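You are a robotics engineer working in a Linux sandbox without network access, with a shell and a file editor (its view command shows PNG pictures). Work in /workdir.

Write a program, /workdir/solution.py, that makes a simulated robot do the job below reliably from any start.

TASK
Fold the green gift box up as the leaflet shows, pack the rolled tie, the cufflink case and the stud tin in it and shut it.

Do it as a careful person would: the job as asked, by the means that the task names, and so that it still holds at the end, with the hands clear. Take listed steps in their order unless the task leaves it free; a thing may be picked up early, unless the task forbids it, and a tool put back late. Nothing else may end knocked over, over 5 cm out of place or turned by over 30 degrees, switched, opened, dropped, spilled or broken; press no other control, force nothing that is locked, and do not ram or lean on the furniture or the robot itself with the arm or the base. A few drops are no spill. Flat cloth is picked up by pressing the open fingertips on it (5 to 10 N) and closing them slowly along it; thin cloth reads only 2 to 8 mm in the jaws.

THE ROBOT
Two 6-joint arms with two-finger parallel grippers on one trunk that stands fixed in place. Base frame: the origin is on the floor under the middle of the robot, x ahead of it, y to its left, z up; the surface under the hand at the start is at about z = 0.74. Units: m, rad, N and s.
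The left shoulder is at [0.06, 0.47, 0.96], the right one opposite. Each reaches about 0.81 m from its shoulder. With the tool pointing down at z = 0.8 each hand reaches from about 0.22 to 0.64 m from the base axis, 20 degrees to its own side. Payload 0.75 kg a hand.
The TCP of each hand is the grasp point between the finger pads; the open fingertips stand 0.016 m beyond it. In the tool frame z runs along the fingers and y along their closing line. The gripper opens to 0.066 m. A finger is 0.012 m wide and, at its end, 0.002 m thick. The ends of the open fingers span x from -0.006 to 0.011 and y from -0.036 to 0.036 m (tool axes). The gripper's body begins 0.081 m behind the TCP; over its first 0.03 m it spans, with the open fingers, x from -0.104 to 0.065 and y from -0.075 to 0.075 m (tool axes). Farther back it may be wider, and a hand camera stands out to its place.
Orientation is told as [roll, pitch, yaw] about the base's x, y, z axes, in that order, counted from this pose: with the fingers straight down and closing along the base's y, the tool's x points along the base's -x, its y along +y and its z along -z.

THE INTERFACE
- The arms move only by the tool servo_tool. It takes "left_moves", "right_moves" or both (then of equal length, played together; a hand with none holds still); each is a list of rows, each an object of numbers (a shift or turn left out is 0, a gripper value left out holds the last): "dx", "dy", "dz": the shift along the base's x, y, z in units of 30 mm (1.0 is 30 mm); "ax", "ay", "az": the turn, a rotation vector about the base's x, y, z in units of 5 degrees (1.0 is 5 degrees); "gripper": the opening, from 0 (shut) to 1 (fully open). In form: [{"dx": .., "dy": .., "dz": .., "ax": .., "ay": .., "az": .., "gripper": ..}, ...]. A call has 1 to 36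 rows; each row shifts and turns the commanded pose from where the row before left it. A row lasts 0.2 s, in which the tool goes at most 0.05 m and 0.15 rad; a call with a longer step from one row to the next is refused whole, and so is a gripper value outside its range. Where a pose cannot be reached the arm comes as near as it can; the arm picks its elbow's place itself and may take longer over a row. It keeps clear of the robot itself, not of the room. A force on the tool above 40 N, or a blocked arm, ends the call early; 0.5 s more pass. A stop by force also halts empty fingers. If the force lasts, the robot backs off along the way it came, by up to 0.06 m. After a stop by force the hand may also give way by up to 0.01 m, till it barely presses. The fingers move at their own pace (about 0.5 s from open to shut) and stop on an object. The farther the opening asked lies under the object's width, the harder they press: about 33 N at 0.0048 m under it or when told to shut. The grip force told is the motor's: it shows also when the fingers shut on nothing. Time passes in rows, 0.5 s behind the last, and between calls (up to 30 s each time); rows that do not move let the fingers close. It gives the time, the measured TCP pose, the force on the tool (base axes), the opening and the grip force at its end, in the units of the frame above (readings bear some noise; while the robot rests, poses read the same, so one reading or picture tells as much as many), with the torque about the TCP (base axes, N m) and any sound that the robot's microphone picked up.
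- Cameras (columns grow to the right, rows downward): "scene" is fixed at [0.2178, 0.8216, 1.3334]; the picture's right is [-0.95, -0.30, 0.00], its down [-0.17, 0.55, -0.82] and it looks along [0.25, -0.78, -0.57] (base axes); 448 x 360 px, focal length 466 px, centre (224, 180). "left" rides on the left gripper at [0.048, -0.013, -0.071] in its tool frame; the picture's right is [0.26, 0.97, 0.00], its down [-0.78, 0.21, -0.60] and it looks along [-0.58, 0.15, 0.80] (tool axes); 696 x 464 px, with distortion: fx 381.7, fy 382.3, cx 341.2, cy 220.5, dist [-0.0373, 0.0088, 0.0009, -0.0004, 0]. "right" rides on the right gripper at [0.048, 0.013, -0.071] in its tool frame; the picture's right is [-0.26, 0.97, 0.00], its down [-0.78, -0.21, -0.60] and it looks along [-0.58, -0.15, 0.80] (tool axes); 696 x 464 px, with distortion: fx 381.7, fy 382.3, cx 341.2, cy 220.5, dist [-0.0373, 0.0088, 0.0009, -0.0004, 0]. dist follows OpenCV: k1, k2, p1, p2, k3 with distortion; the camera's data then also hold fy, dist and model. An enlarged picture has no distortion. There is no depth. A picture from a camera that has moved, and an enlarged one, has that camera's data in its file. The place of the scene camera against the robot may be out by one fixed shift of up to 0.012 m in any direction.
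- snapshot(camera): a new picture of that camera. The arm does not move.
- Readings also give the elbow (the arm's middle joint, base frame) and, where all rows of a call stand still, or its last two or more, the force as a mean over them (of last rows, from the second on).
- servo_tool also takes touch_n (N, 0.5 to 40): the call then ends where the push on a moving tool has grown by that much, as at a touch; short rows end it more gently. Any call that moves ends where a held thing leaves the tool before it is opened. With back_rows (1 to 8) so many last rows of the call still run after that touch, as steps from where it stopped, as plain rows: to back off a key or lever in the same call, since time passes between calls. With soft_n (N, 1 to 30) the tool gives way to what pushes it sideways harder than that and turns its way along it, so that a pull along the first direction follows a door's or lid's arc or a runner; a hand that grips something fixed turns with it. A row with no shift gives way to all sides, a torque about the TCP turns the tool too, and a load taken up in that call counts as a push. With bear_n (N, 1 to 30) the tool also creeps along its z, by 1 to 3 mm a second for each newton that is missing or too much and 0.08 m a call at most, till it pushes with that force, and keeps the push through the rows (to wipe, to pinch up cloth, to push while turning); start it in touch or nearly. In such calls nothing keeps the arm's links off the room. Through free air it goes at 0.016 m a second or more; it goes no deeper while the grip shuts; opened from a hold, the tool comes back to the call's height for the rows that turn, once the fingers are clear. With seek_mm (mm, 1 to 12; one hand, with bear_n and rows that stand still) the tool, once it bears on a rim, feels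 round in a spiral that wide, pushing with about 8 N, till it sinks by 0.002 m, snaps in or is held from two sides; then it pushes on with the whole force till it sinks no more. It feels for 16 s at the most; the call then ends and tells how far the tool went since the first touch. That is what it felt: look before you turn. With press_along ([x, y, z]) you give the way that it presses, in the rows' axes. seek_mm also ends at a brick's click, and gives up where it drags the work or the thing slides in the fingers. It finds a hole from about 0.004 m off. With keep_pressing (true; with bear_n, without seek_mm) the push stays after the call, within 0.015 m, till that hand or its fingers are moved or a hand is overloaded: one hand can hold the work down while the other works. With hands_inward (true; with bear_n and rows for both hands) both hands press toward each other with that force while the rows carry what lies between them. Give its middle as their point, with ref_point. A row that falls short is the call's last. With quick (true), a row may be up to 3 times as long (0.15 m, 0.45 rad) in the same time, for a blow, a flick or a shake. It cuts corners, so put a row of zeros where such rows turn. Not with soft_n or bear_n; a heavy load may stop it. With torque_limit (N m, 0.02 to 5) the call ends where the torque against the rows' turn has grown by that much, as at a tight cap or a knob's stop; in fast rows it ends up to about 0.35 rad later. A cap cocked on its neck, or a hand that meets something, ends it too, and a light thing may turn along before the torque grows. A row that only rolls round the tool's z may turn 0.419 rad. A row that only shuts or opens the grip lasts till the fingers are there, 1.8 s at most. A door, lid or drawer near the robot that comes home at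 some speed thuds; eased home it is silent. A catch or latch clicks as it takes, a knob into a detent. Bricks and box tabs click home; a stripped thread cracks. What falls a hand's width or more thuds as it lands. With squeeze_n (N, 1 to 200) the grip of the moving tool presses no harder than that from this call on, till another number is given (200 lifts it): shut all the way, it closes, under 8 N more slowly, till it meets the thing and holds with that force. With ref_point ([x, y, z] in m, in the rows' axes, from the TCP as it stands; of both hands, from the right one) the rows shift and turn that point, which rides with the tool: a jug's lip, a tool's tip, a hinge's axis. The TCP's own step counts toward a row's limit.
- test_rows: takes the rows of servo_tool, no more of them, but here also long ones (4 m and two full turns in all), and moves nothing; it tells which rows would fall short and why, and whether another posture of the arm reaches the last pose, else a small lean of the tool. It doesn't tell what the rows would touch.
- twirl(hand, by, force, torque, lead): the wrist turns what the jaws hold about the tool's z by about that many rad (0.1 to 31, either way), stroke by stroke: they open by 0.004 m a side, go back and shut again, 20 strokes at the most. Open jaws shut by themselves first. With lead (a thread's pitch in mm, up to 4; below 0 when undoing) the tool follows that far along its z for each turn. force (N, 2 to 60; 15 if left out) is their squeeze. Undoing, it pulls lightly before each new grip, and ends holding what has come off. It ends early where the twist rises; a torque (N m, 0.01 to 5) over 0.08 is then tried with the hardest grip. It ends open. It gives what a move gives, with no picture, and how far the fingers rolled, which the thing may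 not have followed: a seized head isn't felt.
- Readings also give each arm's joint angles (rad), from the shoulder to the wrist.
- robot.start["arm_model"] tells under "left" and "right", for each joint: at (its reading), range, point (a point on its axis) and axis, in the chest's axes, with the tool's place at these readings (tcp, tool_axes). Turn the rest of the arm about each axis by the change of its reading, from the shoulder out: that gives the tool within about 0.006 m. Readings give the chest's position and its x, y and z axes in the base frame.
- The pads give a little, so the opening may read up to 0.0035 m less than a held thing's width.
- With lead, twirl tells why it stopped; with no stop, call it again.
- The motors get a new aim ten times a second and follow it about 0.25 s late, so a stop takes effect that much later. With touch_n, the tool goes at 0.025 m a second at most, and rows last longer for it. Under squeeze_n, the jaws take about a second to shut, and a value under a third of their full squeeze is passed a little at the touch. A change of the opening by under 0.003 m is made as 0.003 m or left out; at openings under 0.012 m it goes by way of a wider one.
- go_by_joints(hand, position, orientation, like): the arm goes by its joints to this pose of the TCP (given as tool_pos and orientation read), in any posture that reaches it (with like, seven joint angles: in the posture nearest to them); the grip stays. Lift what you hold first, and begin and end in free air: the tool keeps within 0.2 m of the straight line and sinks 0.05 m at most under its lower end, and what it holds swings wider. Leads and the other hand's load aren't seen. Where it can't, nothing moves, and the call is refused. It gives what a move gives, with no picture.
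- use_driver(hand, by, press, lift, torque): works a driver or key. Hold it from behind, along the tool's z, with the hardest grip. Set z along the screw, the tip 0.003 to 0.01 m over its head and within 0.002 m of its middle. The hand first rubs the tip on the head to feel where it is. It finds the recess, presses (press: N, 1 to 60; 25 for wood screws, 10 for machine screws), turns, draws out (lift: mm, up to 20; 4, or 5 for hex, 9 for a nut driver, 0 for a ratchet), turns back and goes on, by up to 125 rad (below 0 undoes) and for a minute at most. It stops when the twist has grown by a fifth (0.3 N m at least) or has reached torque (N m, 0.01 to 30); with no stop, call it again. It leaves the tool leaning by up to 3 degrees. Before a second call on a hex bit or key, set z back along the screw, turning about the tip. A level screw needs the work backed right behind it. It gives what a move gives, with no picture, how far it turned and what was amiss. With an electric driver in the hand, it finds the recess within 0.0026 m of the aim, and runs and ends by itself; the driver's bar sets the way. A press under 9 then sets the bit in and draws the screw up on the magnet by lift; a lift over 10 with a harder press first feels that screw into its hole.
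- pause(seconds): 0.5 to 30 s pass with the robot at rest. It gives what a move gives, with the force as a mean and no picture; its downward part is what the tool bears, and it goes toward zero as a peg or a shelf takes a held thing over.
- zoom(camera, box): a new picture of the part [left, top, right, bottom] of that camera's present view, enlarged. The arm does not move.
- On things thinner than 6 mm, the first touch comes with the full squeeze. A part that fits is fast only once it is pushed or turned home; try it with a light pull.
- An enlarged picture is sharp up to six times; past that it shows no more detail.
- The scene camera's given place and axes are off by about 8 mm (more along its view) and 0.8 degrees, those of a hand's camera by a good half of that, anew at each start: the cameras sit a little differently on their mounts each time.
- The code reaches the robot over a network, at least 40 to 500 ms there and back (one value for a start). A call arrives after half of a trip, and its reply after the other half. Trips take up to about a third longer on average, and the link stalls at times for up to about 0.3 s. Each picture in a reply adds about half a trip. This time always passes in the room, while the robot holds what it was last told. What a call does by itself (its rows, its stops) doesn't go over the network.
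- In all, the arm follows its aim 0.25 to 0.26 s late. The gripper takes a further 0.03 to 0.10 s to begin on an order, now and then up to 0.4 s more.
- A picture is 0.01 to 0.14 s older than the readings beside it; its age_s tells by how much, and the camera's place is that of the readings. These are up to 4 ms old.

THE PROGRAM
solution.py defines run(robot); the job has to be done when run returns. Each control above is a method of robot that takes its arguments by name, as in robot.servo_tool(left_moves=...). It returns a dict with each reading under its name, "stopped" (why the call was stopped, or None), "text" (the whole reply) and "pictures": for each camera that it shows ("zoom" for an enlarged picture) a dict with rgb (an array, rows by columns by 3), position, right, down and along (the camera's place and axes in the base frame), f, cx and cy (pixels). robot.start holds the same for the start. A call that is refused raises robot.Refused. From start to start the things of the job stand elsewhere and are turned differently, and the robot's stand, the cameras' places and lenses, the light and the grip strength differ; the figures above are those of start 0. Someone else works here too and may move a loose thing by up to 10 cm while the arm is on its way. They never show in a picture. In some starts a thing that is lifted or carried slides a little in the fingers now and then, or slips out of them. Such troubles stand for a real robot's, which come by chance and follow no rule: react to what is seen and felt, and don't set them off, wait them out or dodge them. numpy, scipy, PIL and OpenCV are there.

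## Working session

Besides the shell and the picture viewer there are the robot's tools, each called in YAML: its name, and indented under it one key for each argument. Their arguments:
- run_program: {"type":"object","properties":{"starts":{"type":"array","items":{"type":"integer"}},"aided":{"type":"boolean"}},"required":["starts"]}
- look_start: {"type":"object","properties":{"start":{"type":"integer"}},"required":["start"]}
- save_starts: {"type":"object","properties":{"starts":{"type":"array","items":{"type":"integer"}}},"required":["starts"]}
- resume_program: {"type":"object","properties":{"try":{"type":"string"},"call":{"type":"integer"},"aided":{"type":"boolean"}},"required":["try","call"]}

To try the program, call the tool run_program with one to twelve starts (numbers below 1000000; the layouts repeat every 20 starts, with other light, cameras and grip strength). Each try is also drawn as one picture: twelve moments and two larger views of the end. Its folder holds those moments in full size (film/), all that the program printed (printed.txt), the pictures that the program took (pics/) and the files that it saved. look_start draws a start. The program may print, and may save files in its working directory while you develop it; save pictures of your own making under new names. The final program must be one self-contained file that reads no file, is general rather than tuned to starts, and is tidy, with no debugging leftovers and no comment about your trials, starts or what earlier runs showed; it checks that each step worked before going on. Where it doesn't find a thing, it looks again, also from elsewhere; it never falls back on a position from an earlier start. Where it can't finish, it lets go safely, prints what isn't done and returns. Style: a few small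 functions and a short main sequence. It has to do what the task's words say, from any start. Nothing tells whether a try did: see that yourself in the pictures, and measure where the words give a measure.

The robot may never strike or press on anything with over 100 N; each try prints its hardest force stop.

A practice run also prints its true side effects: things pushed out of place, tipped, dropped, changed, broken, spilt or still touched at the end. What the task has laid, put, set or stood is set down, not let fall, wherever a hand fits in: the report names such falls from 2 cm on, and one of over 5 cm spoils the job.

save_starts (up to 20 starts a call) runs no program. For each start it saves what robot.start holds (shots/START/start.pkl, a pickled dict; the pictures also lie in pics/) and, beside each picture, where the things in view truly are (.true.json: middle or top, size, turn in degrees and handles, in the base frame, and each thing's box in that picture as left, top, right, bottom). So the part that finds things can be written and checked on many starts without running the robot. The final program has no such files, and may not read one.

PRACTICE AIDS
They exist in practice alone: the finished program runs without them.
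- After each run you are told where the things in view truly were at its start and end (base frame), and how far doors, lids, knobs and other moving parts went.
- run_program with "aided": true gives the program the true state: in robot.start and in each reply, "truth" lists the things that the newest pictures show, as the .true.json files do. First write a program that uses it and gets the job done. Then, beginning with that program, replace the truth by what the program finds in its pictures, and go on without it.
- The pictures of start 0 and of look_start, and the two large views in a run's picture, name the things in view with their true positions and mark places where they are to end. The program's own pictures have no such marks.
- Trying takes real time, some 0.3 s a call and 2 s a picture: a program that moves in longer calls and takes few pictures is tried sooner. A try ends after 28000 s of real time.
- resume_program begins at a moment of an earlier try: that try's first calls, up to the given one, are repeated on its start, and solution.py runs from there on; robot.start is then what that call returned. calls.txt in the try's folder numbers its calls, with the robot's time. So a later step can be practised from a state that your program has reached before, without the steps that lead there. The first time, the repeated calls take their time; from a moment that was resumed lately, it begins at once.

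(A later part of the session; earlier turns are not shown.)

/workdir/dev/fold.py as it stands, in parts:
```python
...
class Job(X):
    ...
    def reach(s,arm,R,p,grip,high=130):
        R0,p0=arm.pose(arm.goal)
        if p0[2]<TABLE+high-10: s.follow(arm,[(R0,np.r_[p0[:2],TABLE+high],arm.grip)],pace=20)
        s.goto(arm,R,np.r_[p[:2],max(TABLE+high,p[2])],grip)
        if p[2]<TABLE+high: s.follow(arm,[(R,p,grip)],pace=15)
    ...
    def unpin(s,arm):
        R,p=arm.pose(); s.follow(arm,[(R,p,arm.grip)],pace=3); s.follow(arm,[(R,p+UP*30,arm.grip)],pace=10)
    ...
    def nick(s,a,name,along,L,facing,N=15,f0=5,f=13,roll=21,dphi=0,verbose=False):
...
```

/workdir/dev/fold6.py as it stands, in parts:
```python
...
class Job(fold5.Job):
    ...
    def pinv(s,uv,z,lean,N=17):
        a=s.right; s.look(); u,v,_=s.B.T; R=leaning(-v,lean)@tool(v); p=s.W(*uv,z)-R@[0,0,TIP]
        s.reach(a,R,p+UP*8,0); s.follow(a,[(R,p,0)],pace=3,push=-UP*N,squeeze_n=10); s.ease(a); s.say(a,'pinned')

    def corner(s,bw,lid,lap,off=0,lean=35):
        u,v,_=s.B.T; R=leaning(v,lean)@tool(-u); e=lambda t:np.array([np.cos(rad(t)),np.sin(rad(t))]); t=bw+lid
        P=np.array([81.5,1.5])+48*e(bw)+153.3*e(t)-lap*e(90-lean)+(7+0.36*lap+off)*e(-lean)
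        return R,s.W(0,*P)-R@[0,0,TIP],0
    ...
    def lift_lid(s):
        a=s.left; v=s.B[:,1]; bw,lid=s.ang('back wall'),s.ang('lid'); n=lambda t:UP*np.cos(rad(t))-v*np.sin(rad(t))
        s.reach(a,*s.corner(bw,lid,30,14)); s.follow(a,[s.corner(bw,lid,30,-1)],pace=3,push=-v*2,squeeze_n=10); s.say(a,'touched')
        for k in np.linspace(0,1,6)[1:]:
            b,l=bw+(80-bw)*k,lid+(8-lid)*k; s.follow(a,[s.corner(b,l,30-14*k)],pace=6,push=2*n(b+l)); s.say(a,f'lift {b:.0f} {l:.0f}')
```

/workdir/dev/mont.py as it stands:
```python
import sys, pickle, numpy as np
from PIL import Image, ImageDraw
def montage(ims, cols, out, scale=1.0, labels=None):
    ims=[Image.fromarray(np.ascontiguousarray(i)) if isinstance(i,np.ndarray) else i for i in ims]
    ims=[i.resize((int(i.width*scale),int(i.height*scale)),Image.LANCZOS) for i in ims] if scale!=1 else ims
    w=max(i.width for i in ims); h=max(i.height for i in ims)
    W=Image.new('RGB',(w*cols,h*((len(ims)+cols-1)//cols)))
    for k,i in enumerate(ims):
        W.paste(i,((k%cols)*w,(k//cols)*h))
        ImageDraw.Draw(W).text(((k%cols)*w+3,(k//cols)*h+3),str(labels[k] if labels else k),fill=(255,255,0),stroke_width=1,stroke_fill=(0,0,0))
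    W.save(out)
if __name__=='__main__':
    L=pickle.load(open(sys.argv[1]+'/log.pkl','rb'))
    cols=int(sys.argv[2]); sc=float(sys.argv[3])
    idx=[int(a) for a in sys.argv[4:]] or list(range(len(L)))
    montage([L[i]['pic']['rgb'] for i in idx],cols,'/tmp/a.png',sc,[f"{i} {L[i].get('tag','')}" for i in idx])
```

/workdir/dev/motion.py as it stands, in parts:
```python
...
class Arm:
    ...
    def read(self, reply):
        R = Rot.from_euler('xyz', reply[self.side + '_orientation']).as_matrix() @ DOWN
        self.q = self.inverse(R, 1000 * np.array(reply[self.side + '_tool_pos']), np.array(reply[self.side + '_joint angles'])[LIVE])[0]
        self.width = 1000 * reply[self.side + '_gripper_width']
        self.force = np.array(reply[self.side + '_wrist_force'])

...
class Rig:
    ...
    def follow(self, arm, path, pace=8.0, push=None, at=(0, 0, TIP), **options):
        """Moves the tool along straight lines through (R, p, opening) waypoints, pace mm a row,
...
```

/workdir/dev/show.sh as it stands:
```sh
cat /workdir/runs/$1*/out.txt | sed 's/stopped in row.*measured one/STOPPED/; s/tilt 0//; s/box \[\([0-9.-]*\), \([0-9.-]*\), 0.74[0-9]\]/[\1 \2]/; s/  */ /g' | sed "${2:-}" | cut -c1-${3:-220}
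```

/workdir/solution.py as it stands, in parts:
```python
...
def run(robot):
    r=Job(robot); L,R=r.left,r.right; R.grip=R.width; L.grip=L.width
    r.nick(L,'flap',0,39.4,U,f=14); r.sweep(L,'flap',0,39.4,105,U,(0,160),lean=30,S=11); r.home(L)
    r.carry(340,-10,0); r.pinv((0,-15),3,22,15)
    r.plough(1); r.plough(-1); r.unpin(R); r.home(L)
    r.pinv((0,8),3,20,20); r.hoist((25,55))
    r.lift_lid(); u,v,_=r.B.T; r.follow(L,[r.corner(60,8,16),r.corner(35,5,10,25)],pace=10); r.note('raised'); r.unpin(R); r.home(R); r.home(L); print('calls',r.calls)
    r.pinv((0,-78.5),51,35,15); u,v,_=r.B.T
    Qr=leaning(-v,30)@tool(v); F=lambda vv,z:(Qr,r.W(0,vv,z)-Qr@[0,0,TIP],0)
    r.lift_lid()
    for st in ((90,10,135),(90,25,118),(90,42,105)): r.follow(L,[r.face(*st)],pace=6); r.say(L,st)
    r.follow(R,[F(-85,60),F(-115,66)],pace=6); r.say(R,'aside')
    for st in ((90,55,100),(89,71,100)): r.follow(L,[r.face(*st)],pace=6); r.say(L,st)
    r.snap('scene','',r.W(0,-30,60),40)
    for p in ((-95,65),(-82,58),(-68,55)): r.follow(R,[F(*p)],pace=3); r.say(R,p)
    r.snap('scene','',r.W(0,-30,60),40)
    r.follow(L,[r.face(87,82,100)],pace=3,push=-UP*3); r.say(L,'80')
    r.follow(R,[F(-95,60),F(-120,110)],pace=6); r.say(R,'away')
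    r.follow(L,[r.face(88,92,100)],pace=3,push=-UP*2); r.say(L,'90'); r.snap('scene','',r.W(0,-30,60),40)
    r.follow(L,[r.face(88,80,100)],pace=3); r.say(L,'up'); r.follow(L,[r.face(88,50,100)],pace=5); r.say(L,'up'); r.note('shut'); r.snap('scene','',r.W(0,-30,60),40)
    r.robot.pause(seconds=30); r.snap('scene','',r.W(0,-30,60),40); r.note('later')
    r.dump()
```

```bash
cd /workdir; sh dev/show.sh 062 's/[LR]Fe=[0-9.]* //g; s/[FI]W=[0-9.]* //g;s/WT=[0-9.]* //g;s/[LR]S=[0-9.]* //g;s/\] \[[^]]*\] w/] w/;s/[LR]W=9[0-9.]* //g'; python3 dev/mont.py runs/062_start18 3 0.9; tail -1 runs/062_start18/calls.txt
```

```text
NICK flap {'N': 15, 'f0': 5, 'f': 14, 'dphi': 0} w 62.2 58.7 top 36.5 rest 10.5 [0.393 -0.093] 7.0 til
arc 90 [ -0.3 214.7 35.1] w 66.0 g 1 F [-6.4 13.1 2.8] | [0.393 -0.093] 7.0 LBe=67.6 RBe=75.9 Fl=98.0 
arc 105 [ -0.3 208.2 33.8] w 66.0 g 0 F [-6.6 12.7 2.8] | [0.393 -0.093] 7.0 LBe=67.6 RBe=75.9 Fl=110.5 
== flap t=1248.1 [0.393 -0.093] 7.0 LBe=67.7 RBe=75.9 Fl=55.8 | r-card 16 finger/bear-; hands 0 rail/d405;
gripped [ -2.7 -82.9 34.3] w 9.3 g 9 F [-1.4 -0. 5.3] | [0.393 -0.092] 7.0 LBe=67.7 RBe=75.9 Fl=55.8 
moved [-51.6 5.8 34.3] w 9.2 g 9 F [-5.2 -6.5 3.6] | [0.344 -0.009] 0.0 LBe=67.7 RBe=75.9 Fl=55.8 
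== carried t=1271.8 [0.344 -0.009] 0.0 LBe=67.7 RBe=75.9 Fl=55.8 | hands 4 rail/d405;
pinned [ 0.4 -19. 3.1] w 0.0 g 16 F [-5.7 -9.6 16.9] | [0.346 -0.006] 0.0 LBe=67.7 RBe=75.9 
ploughed [106.9 46.5 26.3] w 39.1 g 0 F [-9.8 9.5 2.4] | [0.346 -0.006] 0.0 LBe=67.7 RBe=150.9 
pinched [91.1 44.3 27.7] w 8.1 g 15 F [ 9.2 -5.9 -1.2] | [0.345 -0.006] 0.0 LBe=67.7 RBe=172.0 
== ear t=1297.8 [0.345 -0.005] 0.0 LBe=67.7 RBe=95.7 | r-card 5 finger/inner; l-card 14 finger/side+;
ploughed [-67.7 46.8 27.4] w 41.3 g 0 F [-4.7 9.8 1.9] | [0.345 -0.005] 0.0 LBe=151.8 RBe=95.7 
pinched [-83.2 43.5 28.4] w 8.1 g 14 F [-3.9 12. 5.5] | [0.345 -0.005] 0.0 LBe=172.0 RBe=95.7 
== ear t=1314.1 [0.345 -0.005] 0.0 LBe=96.2 RBe=95.7 | r-card 5 finger/inner; l-plate 15 rail; l-card 14 finger/side-;
pinned [-3.8 3.8 2.9] w 0.0 g 16 F [ -8.1 -11.1 25.6] | [0.346 -0.005] 0.0 LBe=96.2 RBe=95.7 
pinched [ 85. 187.9 23.3] w 2.1 g 20 F [-3.3 3.6 4.8] | [0.346 -0.004] 0.0 LBe=96.2 RBe=95.7 Fl=55.7 
hoist 25 [ 83.9 167.3 68. ] w 2.1 g 20 F [-8.7 8.4 -3.7] | [0.346 -0.004] 1.0 LBe=96.2 RBe=95.7 BW=26.6 Fl=55.7 
hoist 55 [ 85.7 124.1 99.6] w 2.1 g 20 F [-15.3 24.2 -2.8] | [0.346 -0.004] 0.0 LBe=96.2 RBe=95.7 BW=53.7 Lid=3.3 Fl=55.7 
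== hoisted t=1358.2 [0.347 -0.004] 0.0 LBe=96.2 RBe=95.7 BW=16.3 Lid=-0.9 | r-card 5 finger/inner; l-card -1 body/flap; hands 2 d405/d405;
touched [ 0.3 270. 22.5] w 0.0 g 16 F [-2.5 0.8 -6.1] | [0.347 -0.003] 0.0 LBe=96.2 RBe=95.7 BW=7.1 Lid=-3.3 Fl=43.0 
lift 29 1 [ 2.7 253. 71.6] w 0.0 g 15 F [-1.9 1.2 -6.3] | [0.347 -0.003] 0.0 LBe=96.2 RBe=95.6 BW=7.6 Lid=-3.2 Fl=43.0 
lift 42 3 [ 2.2 224.2 113.7] w 0.0 g 15 F [-0.7 0.6 -7.3] | [0.347 -0.003] 0.0 LBe=96.2 RBe=95.6 BW=7.6 Lid=-3.2 Fl=43.0 
lift 55 4 [ 1.8 186.7 146.2] w 0.0 g 15 F [-1.9 0.3 -6. ] | [0.347 -0.003] 0.0 LBe=96.2 RBe=95.6 BW=7.6 Lid=-3.2 
lift 67 6 [ 1.2 142.9 165.9] w 0.0 g 15 F [-7.6 6.5 0. ] | [0.347 -0.003] 0.0 LBe=96.2 RBe=95.6 BW=7.6 Lid=-3.2 
lift 80 8 [ 2.3 95. 175.7] w 0.0 g 15 F [-7.9 6.9 -0.7] | [0.347 -0.003] 0.0 LBe=96.2 RBe=95.6 BW=7.6 Lid=-3.2 
== raised t=1387.2 [0.347 -0.003] 0.0 LBe=96.2 RBe=95.6 BW=7.6 Lid=-3.2 Fl=43.0 | r-card 12 rail/top; l-card 7 finger/flap;
calls 92
pinned [ -1.4 -81.2 50.7] w 0.0 g 16 F [-5.4 -5.7 15.9] | [0.348 -0.002] 0.0 LBe=96.2 RBe=95.6 BW=7.7 Fl=43.0 
STOP [ 5.5 288.9 4.2] w 0.9 g 2 F [ 0.6 -1.4 1.4] STOPPED | [0.349 -0.003] 0.0 LBe=96.1 Lid=-5.6 Fl=1.4 
STOP [ 7.8 285.3 4.3] w 0.3 g 1 F [ 2. -0.1 3.8] STOPPED | [0.349 -0.004] 0.0 LBe=96.1 Lid=-5.6 Fl=1.4 
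touched [ 7.8 285.3 4.3] w 0.3 g 1 F [ 2. -0.1 3.8] STOPPED | [0.349 -0.004] 0.0 LBe=96.1 Lid=-5.6 Fl=1.4 
lift 22 -1 [ 0. 266.9 43. ] w 0.0 g 0 F [-3.2 1.5 -5.7] | [0.349 -0.003] 0.0 BW=7.0 Lid=-3.0 Fl=19.6 
lift 37 1 [ 0.1 239.4 95.9] w 0.0 g 0 F [-2.5 0.6 -6.9] | [0.349 -0.003] 0.0 BW=7.0 Lid=-3.0 Fl=19.6 
lift 51 4 [ -0.6 198.8 136.9] w 0.0 g 0 F [-2.3 1.2 -6.6] | [0.349 -0.003] 0.0 BW=7.0 Lid=-3.0 Fl=19.6 
lift 66 6 [ -0.7 150.7 163.1] w 0.0 g 0 F [-8.4 7. -1.2] | [0.349 -0.003] 0.0 LBe=96.1 BW=7.0 Lid=-3.0 
lift 80 8 [ 0.6 96.1 175.3] w 0.0 g 0 F [-7.3 6.6 -0.5] | [0.349 -0.003] 0.0 LBe=96.1 RBe=95.6 BW=7.0 Lid=-3.0 
(90, 10, 135) [ 1.1 65.4 174.6] w 0.0 g 0 F [-7.3 8.7 -0.3] | [0.349 -0.003] 0.0 LBe=96.1 RBe=95.6 BW=7.0 Lid=-3.0 
(90, 25, 118) [ -0.2 34.2 159.4] w 0.0 g 0 F [-4.8 7.4 1.5] | [0.349 -0.003] 0.0 LBe=96.1 RBe=95.6 BW=7.0 Lid=-3.0 
(90, 42, 105) [ -0.1 14. 128.1] w 0.0 g 0 F [-6.7 8.8 1.5] | [0.349 -0.003] 0.0 LBe=96.1 RBe=95.6 BW=7.0 Lid=-3.0 
aside [ -1.5 -116.1 63.7] w 0.0 g 16 F [ 8.3 7.7 -6.3] | [0.349 -0.003] 0.0 LBe=96.1 RBe=95.6 BW=7.2 Lid=-2.9 
(90, 55, 100) [ -0.3 0.9 107.7] w 0.0 g 0 F [-7. 9. 2.] | [0.349 -0.003] 0.0 LBe=96.1 RBe=95.6 BW=7.2 Lid=-2.9 
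(89, 71, 100) [ -0.1 -10.8 86. ] w 0.0 g 0 F [-6.6 8.9 2.5] | [0.349 -0.003] 0.0 LBe=96.1 RBe=95.6 BW=7.2 Lid=-2.9 
(-95, 65) [ 1.6 -94.5 65.4] w 0.0 g 16 F [-6.3 -6.2 3.2] | [0.349 -0.003] 0.0 LBe=96.1 RBe=95.6 BW=7.2 Lid=-2.9 
(-82, 58) [ 1.2 -81.4 58.8] w 0.0 g 15 F [-7.4 -6.3 3.1] | [0.349 -0.003] 0.0 LBe=96.1 RBe=95.6 BW=7.2 Lid=-2.9 
(-68, 55) [ -0.8 -67.7 54.5] w 0.0 g 16 F [-4.3 -4.7 3.8] | [0.349 -0.003] 0.0 LBe=96.1 RBe=95.6 BW=7.2 Lid=-2.9 
80 [ -2.5 -11. 66.2] w 0.0 g 0 F [-7.6 9.2 2.7] | [0.349 -0.003] 0.0 LBe=96.1 RBe=95.6 BW=7.2 Lid=-2.9 
away [ -0.3 -119.8 109.3] w 0.0 g 15 F [ 6.3 6.1 -5.6] | [0.349 -0.003] 0.0 LBe=96.1 RBe=95.6 BW=7.2 Lid=-2.9 
90 [ -1.5 -15. 50.6] w 0.0 g 0 F [-5.7 7.8 4.5] | [0.349 -0.003] 0.0 LBe=96.1 RBe=95.6 BW=7.2 Lid=-2.9 
up [ -0.9 -10.9 70.7] w 0.0 g 0 F [ 8.1 -9.8 -5.9] | [0.349 -0.003] 0.0 LBe=96.1 RBe=95.6 BW=7.2 Lid=-2.9 
up [ 0.6 8. 119.3] w 0.0 g 0 F [ 7.6 -9.6 -4.1] | [0.349 -0.003] 0.0 LBe=96.1 RBe=95.6 BW=7.2 Lid=-2.9 
== shut t=1463.7 [0.349 -0.003] 0.0 LBe=96.1 RBe=95.6 BW=7.2 Lid=-2.9 | r-card 12 rail/top; l-card -1 finger/flap;
== later t=1463.7 [0.349 -0.003] 0.0 LBe=96.1 RBe=95.6 BW=7.2 Lid=-2.9 | 
644 1495.2 s zoom
```

View /tmp/a.png

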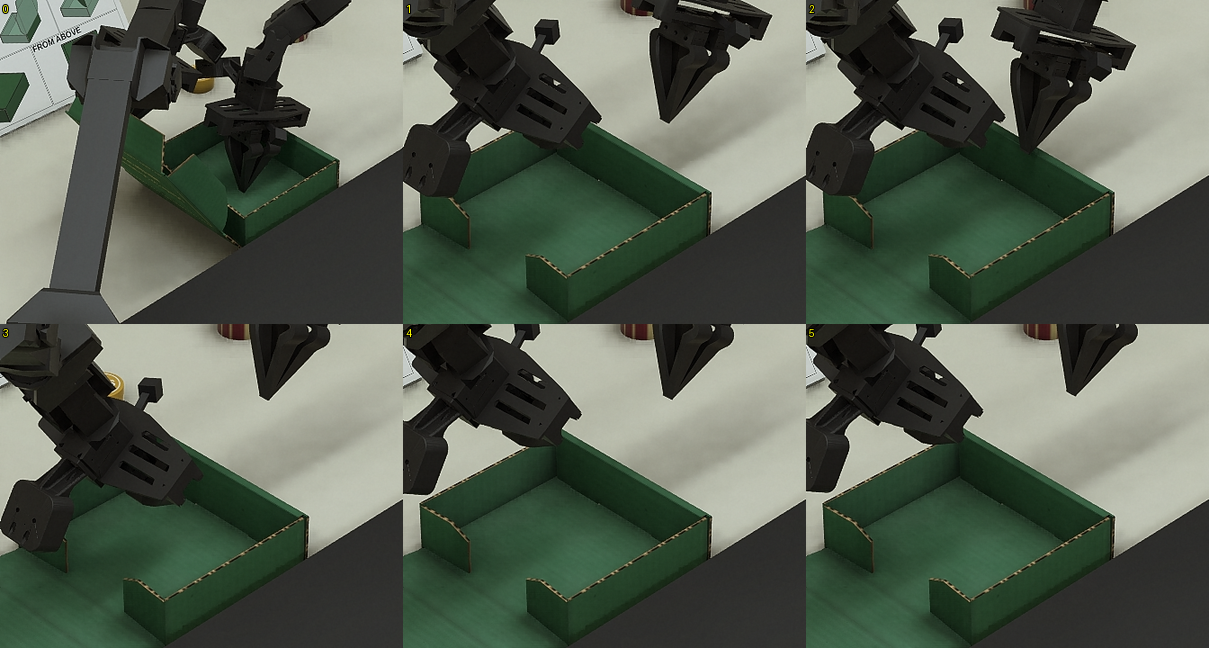

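```bash
cd /workdir; grep -n "135[5-9]\.\|136[0-2]\." runs/062_start18/calls.txt; python3 - <<'EOF'
s=open('/workdir/dev/fold6.py').read()
s=s.replace("s.reach(a,*s.corner(bw,lid,30,14)); s.follow(a,[s.corner(bw,lid,30,-1)],pace=3","R,p,_=s.corner(bw,lid,28); s.reach(a,R,p+v*60,0); s.follow(a,[(R,p+v*10,0)],pace=8); s.follow(a,[s.corner(bw,lid,28,-1)],pace=3").replace("30-14*k","28-12*k")
open('/workdir/dev/fold6.py','w').write(s)
s=open('/workdir/solution.py').read()
a=s.index("    r.nick("); b=s.index("    r.lift_lid(); u,v")
s=s[:a]+"    R.grip=0; r.unpin(R); r.pinv((0,8),3,20,20)\n"+s[b:]
open('/workdir/solution.py','w').write(s)
EOF
```

```text
596:596 1356.0 s servo_tool
597:597 1358.2 s servo_tool
```

resume_program:
  try: "062_start18"
  call: 597
  aided: true

```text
start 18: the program ran to its end; ended at 1507 s after 56 calls; force stops 0; side effects: none; picture: runs/063_start18/film.png
truly, at the start (base frame, m): green gift box middle [0.387, 0.006, 0.741], turned -13.0 degrees; rolled tie middle [0.572, -0.323, 0.757], turned 171.0 degrees; green gift box inside top [0.387, 0.007, 0.743], turned -13.0 degrees; cufflink case middle [0.317, -0.36, 0.753], turned 135.0 degrees; stud tin middle [0.565, -0.128, 0.751], turned -126.0 degrees; green gift box left side middle [0.274, 0.033, 0.741], turned to 0.0 degrees (shut 90.0, open 0.0); green gift box left front ear middle [0.25, -0.072, 0.741], turned to -0.0 degrees (shut 90.0, open 0.0); green gift box left back ear middle [0.299, 0.135, 0.741], turned to 0.0 degrees (shut 90.0, open 0.0); green gift box inner wall middle [0.35, -0.15, 0.741], turned to 0.0 degrees (shut 90.0, open 0.0); green gift box front wall middle [0.362, -0.097, 0.741], turned to -0.0 degrees (shut 90.0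, open 0.0); green gift box back wall middle [0.411, 0.109, 0.741], turned to -0.0 degrees (shut 90.0, open 0.0); green gift box wall top middle [0.356, -0.124, 0.741], turned to -0.0 degrees (shut 90.0, open 0.0); green gift box right side middle [0.499, -0.021, 0.741], turned to 0.0 degrees (shut 90.0, open 0.0); green gift box left lid wing middle [0.333, 0.234, 0.741], turned to 0.0 degrees (shut 90.0, open 0.0); green gift box right front ear middle [0.474, -0.125, 0.741], turned to -0.0 degrees (shut 90.0, open 0.0); green gift box lid middle [0.434, 0.207, 0.741], turned to 0.0 degrees (shut 90.0, open 0.0)
truly, at the end (base frame, m): green gift box middle [0.345, -0.014, 0.741], turned -1.0 degrees; rolled tie middle [0.572, -0.323, 0.757], turned 171.0 degrees; cufflink case middle [0.317, -0.36, 0.753], turned 135.0 degrees; green gift box wall top middle [0.344, -0.093, 0.79], turned to 83.7 degrees (shut 90.0, open 0.0); green gift box lid middle [0.345, -0.007, 0.788], turned to 93.3 degrees (shut 90.0, open 0.0); green gift box front wall middle [0.344, -0.096, 0.766], turned to 89.4 degrees (shut 90.0, open 0.0); green gift box inner wall middle [0.344, -0.089, 0.767], turned to 95.4 degrees (shut 90.0, open 0.0); green gift box lid flap middle [0.344, -0.084, 0.768], turned to 86.4 degrees (shut 90.0, open 0.0); green gift box back wall middle [0.346, 0.069, 0.766], turned to 87.5 degrees (shut 90.0, open 0.0); green gift box left lid wing middle [0.259, -0.009, 0.77], turned to 93.9 degrees (shut 90.0, open 0.0); green gift box right lid wing middle [0.432, -0.011, 0.77], turned to 91.1 degrees (shut 90.0, open 0.0); green gift box left back ear middle [0.282, 0.065, 0.765], turned to 90.7 degrees (shut 90.0, open 0.0); green gift box left side middle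 [0.254, -0.013, 0.766], turned to 90.7 degrees (shut 90.0, open 0.0); green gift box right side middle [0.436, -0.016, 0.766], turned to 91.4 degrees (shut 90.0, open 0.0); box leaflet middle [0.748, 0.109, 0.873], turned -91.0 degrees
truly, parts that move: green gift box left side turns from 90 (shut) to 0 (open) degrees: 0 at the start, 0 to 90.8 on the way, 90.7 at the end; green gift box left front ear turns from 90 (shut) to 0 (open) degrees: -0 at the start, -0 to -0 on the way, -0 at the end; green gift box left back ear turns from 90 (shut) to 0 (open) degrees: 0 at the start, 0 to 172 on the way, 90.7 at the end; green gift box inner wall turns from 90 (shut) to 0 (open) degrees: 0 at the start, 0 to 96.1 on the way, 95.4 at the end; green gift box front wall turns from 90 (shut) to 0 (open) degrees: -0 at the start, -0 to 89.4 on the way, 89.4 at the end; green gift box back wall turns from 90 (shut) to 0 (open) degrees: -0 at the start, -0.1 to 90.7 on the way, 87.5 at the end; green gift box wall top turns from 90 (shut) to 0 (open) degrees: -0 at the start, -0 to 84.4 on the way, 83.7 at the end; green gift box right side turns from 90 (shut) to 0 (open) degrees: 0 at the start, 0 to 91.4 on the way, 91.4 at the end
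```

```bash
cd /workdir; sh dev/show.sh 063 's/[LR][FB]e=[0-9.]* //g; s/[FI]W=[0-9.]* //g;s/WT=[0-9.]* //g;s/[LR]S=[0-9.]* //g;s/\] \[[^]]*\] w/] w/;s/[LR]W=9[0-9.]* //g'; python3 dev/mont.py runs/063_start18 3 0.9; tail -1 runs/063_start18/calls.txt
```

```text
pinned [-1.4 1.4 2.8] w 0.0 g 16 F [-3.4 -8.1 27.5] | [0.342 -0.012] 0.0 BW=16.4 Lid=-1.1 Fl=55.7 
touched [ 1.9 270.2 26.4] w 0.0 g 16 F [-2. 2.4 -5.3] | [0.342 -0.012] 0.0 BW=18.1 Lid=-0.7 Fl=56.5 
lift 29 1 [ 1.1 252.9 73.1] w 0.0 g 15 F [-2.7 1.3 -7. ] | [0.342 -0.012] 0.0 BW=28.9 Lid=2.0 Fl=56.0 
lift 42 3 [ 1.1 224.4 114.2] w 0.0 g 16 F [-1.7 0.9 -7.8] | [0.342 -0.012] 0.0 BW=40.3 Lid=5.4 Fl=56.0 
lift 55 4 [ 0.4 186.6 146. ] w 0.0 g 15 F [-1.4 0.6 -7.6] | [0.342 -0.012] 0.0 BW=51.9 Lid=8.8 Fl=56.0 
lift 67 6 [ 1. 143.1 166.3] w 0.0 g 15 F [-8. 7.2 -1.1] | [0.342 -0.012] 0.0 BW=66.1 Lid=9.8 Fl=56.0 
lift 80 8 [ 0.6 95.4 176.4] w 0.0 g 15 F [-8.4 8.7 -0.7] | [0.342 -0.011] 0.0 BW=81.7 Lid=9.8 Fl=56.0 
== raised t=1400.0 [0.343 -0.011] 0.0 BW=31.5 Fl=55.9 | l-card -1 finger/flap;
calls 23
pinned [ -1.4 -81.1 51. ] w 0.0 g 16 F [-7.2 -6.7 15.3] | [0.343 -0.011] 0.0 BW=30.4 Fl=55.9 
touched [ -0.5 250.5 71.5] w 0.0 g 15 F [-7.8 4. 4.2] | [0.343 -0.011] 0.0 BW=30.8 Fl=55.9 
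lift 40 2 [ 0.8 228.8 106.7] w 0.0 g 15 F [-1.4 1.1 -6.6] | [0.343 -0.011] 0.0 BW=41.5 Lid=0.8 Fl=55.9 
lift 50 3 [ 0.3 201.2 135.3] w 0.0 g 15 F [-1.1 1.8 -8.1] | [0.343 -0.011] 0.0 BW=51.3 Lid=2.5 Fl=55.9 
lift 60 5 [ 0.5 169.1 157.2] w 0.0 g 16 F [-1.4 2. -6.3] | [0.343 -0.011] 0.0 BW=61.4 Lid=4.0 Fl=55.9 
lift 70 6 [ 0. 133.8 169.1] w 0.0 g 15 F [-8.1 7.3 -1.6] | [0.343 -0.011] 0.0 BW=72.0 Lid=5.8 Fl=55.9 
lift 80 8 [ -0. 96.9 176.2] w 0.0 g 15 F [-8.1 8.5 -0.7] | [0.343 -0.011] 0.0 BW=82.8 Lid=7.4 Fl=55.9 
(90, 10, 135) [ 0.7 66.1 176. ] w 0.0 g 15 F [-7.5 9.6 -1.1] | [0.343 -0.011] 0.0 BW=90.7 Lid=9.9 Fl=55.9 
(90, 25, 118) [ 0.6 33.7 159.3] w 0.0 g 15 F [-7. 9.7 1.7] | [0.343 -0.011] 0.0 BW=90.7 Lid=25.5 Fl=55.9 
(90, 42, 105) [ 0.1 14.7 128.7] w 0.0 g 15 F [-7.4 9.3 2.8] | [0.343 -0.011] 0.0 BW=90.7 Lid=41.1 Fl=55.9 
aside [ -0.7 -114.7 66.1] w 0.0 g 15 F [ 6.7 7.1 -5.6] | [0.343 -0.012] 0.0 BW=90.7 Lid=41.0 Fl=55.9 
(90, 55, 100) [ -0.4 0.8 107.7] w 0.0 g 15 F [-5.3 9. 3.9] | [0.343 -0.013] 0.0 BW=90.7 Lid=53.3 Fl=55.9 
(89, 71, 100) [ -0.4 -10.2 85.9] w 0.0 g 16 F [-6.2 8.7 3.7] | [0.343 -0.013] 0.0 BW=90.7 Lid=67.9 Fl=55.9 
(-95, 65) [ 1.5 -96.3 63.6] w 0.0 g 16 F [-8.1 -9.3 1.5] | [0.343 -0.014] 0.0 BW=90.7 Lid=67.9 Fl=60.5 
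(-82, 58) [ 1.9 -85.2 53.9] w 0.0 g 16 F [ -5. -11.5 0.5] | [0.344 -0.014] 0.0 BW=90.7 Lid=67.6 Fl=82.5 
(-68, 55) [ 0.1 -67.6 55.4] w 0.0 g 16 F [ -5.8 -10.6 0.3] | [0.344 -0.015] 0.0 BW=90.7 Lid=67.4 Fl=110.5 
80 [ 2.5 -15.6 80.8] w 0.0 g 16 F [-2.3 8.1 15.2] | [0.346 -0.017] -1.0 BW=90.7 Lid=71.0 Fl=113.8 
away [ -2.2 -115.2 114.6] w 0.0 g 15 F [ 6.9 7.5 -4.2] | [0.345 -0.014] -1.0 BW=90.0 Lid=78.0 Fl=96.1 
90 [ -0.8 -14.5 50.9] w 0.0 g 16 F [-5.9 9.4 4.2] | [0.345 -0.014] -1.0 BW=87.5 Lid=93.0 Fl=86.7 
up [-1.4 -9.7 67.2] w 0.0 g 15 F [ 5.2 -7.4 -6.4] | [0.345 -0.014] -1.0 BW=87.5 Lid=93.3 Fl=86.4 
up [ 1.4 7.3 121.1] w 0.0 g 15 F [ 6.5 -9.9 -4.4] | [0.345 -0.014] -1.0 BW=87.5 Lid=93.3 Fl=86.4 
== shut t=1475.5 [0.345 -0.014] -1.0 BW=87.5 Lid=93.3 Fl=86.4 | l-card -1 finger/flap; r-card 6 finger/flap;
== later t=1475.5 [0.345 -0.014] -1.0 BW=87.5 Lid=93.3 Fl=86.4 | 
653 1507.1 s zoom
```

View /tmp/a.png

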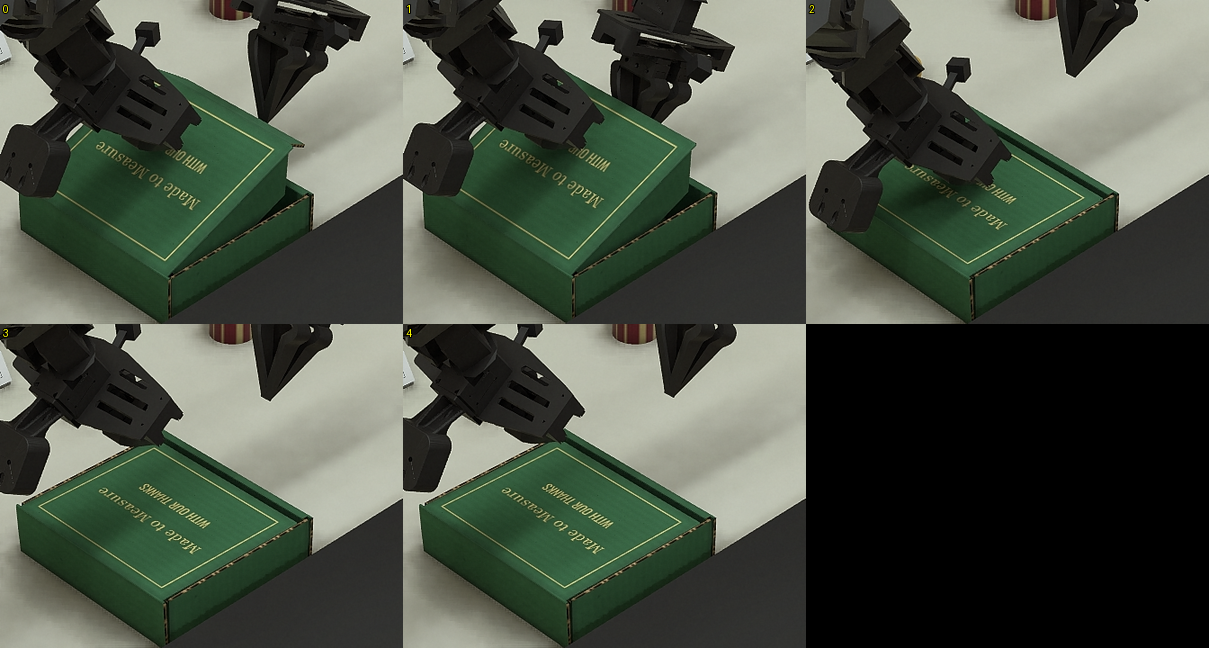

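```bash
cd /workdir; ls; ls dev
```

```text
dev
pics
runs
shots
solution.py
start0
__pycache__
bundle.py
card.py
clear.py
e1.py
e2.py
e3.py
e4.py
e5.py
e6.py
fold.py
fold3.py
fold4.py
fold5.py
fold6.py
geo1.py
job.py
kerr.py
kin.py
lay.py
lib0.py
mont.py
motion.py
pnp.py
pnp011.pkl
poses005.pkl
rect.py
rect2.py
show.sh
stiff.py
top.py
trail.py
trail2.py
trail3.py
trail4.py
trail5.py
true_poses.npy
xp.py
```

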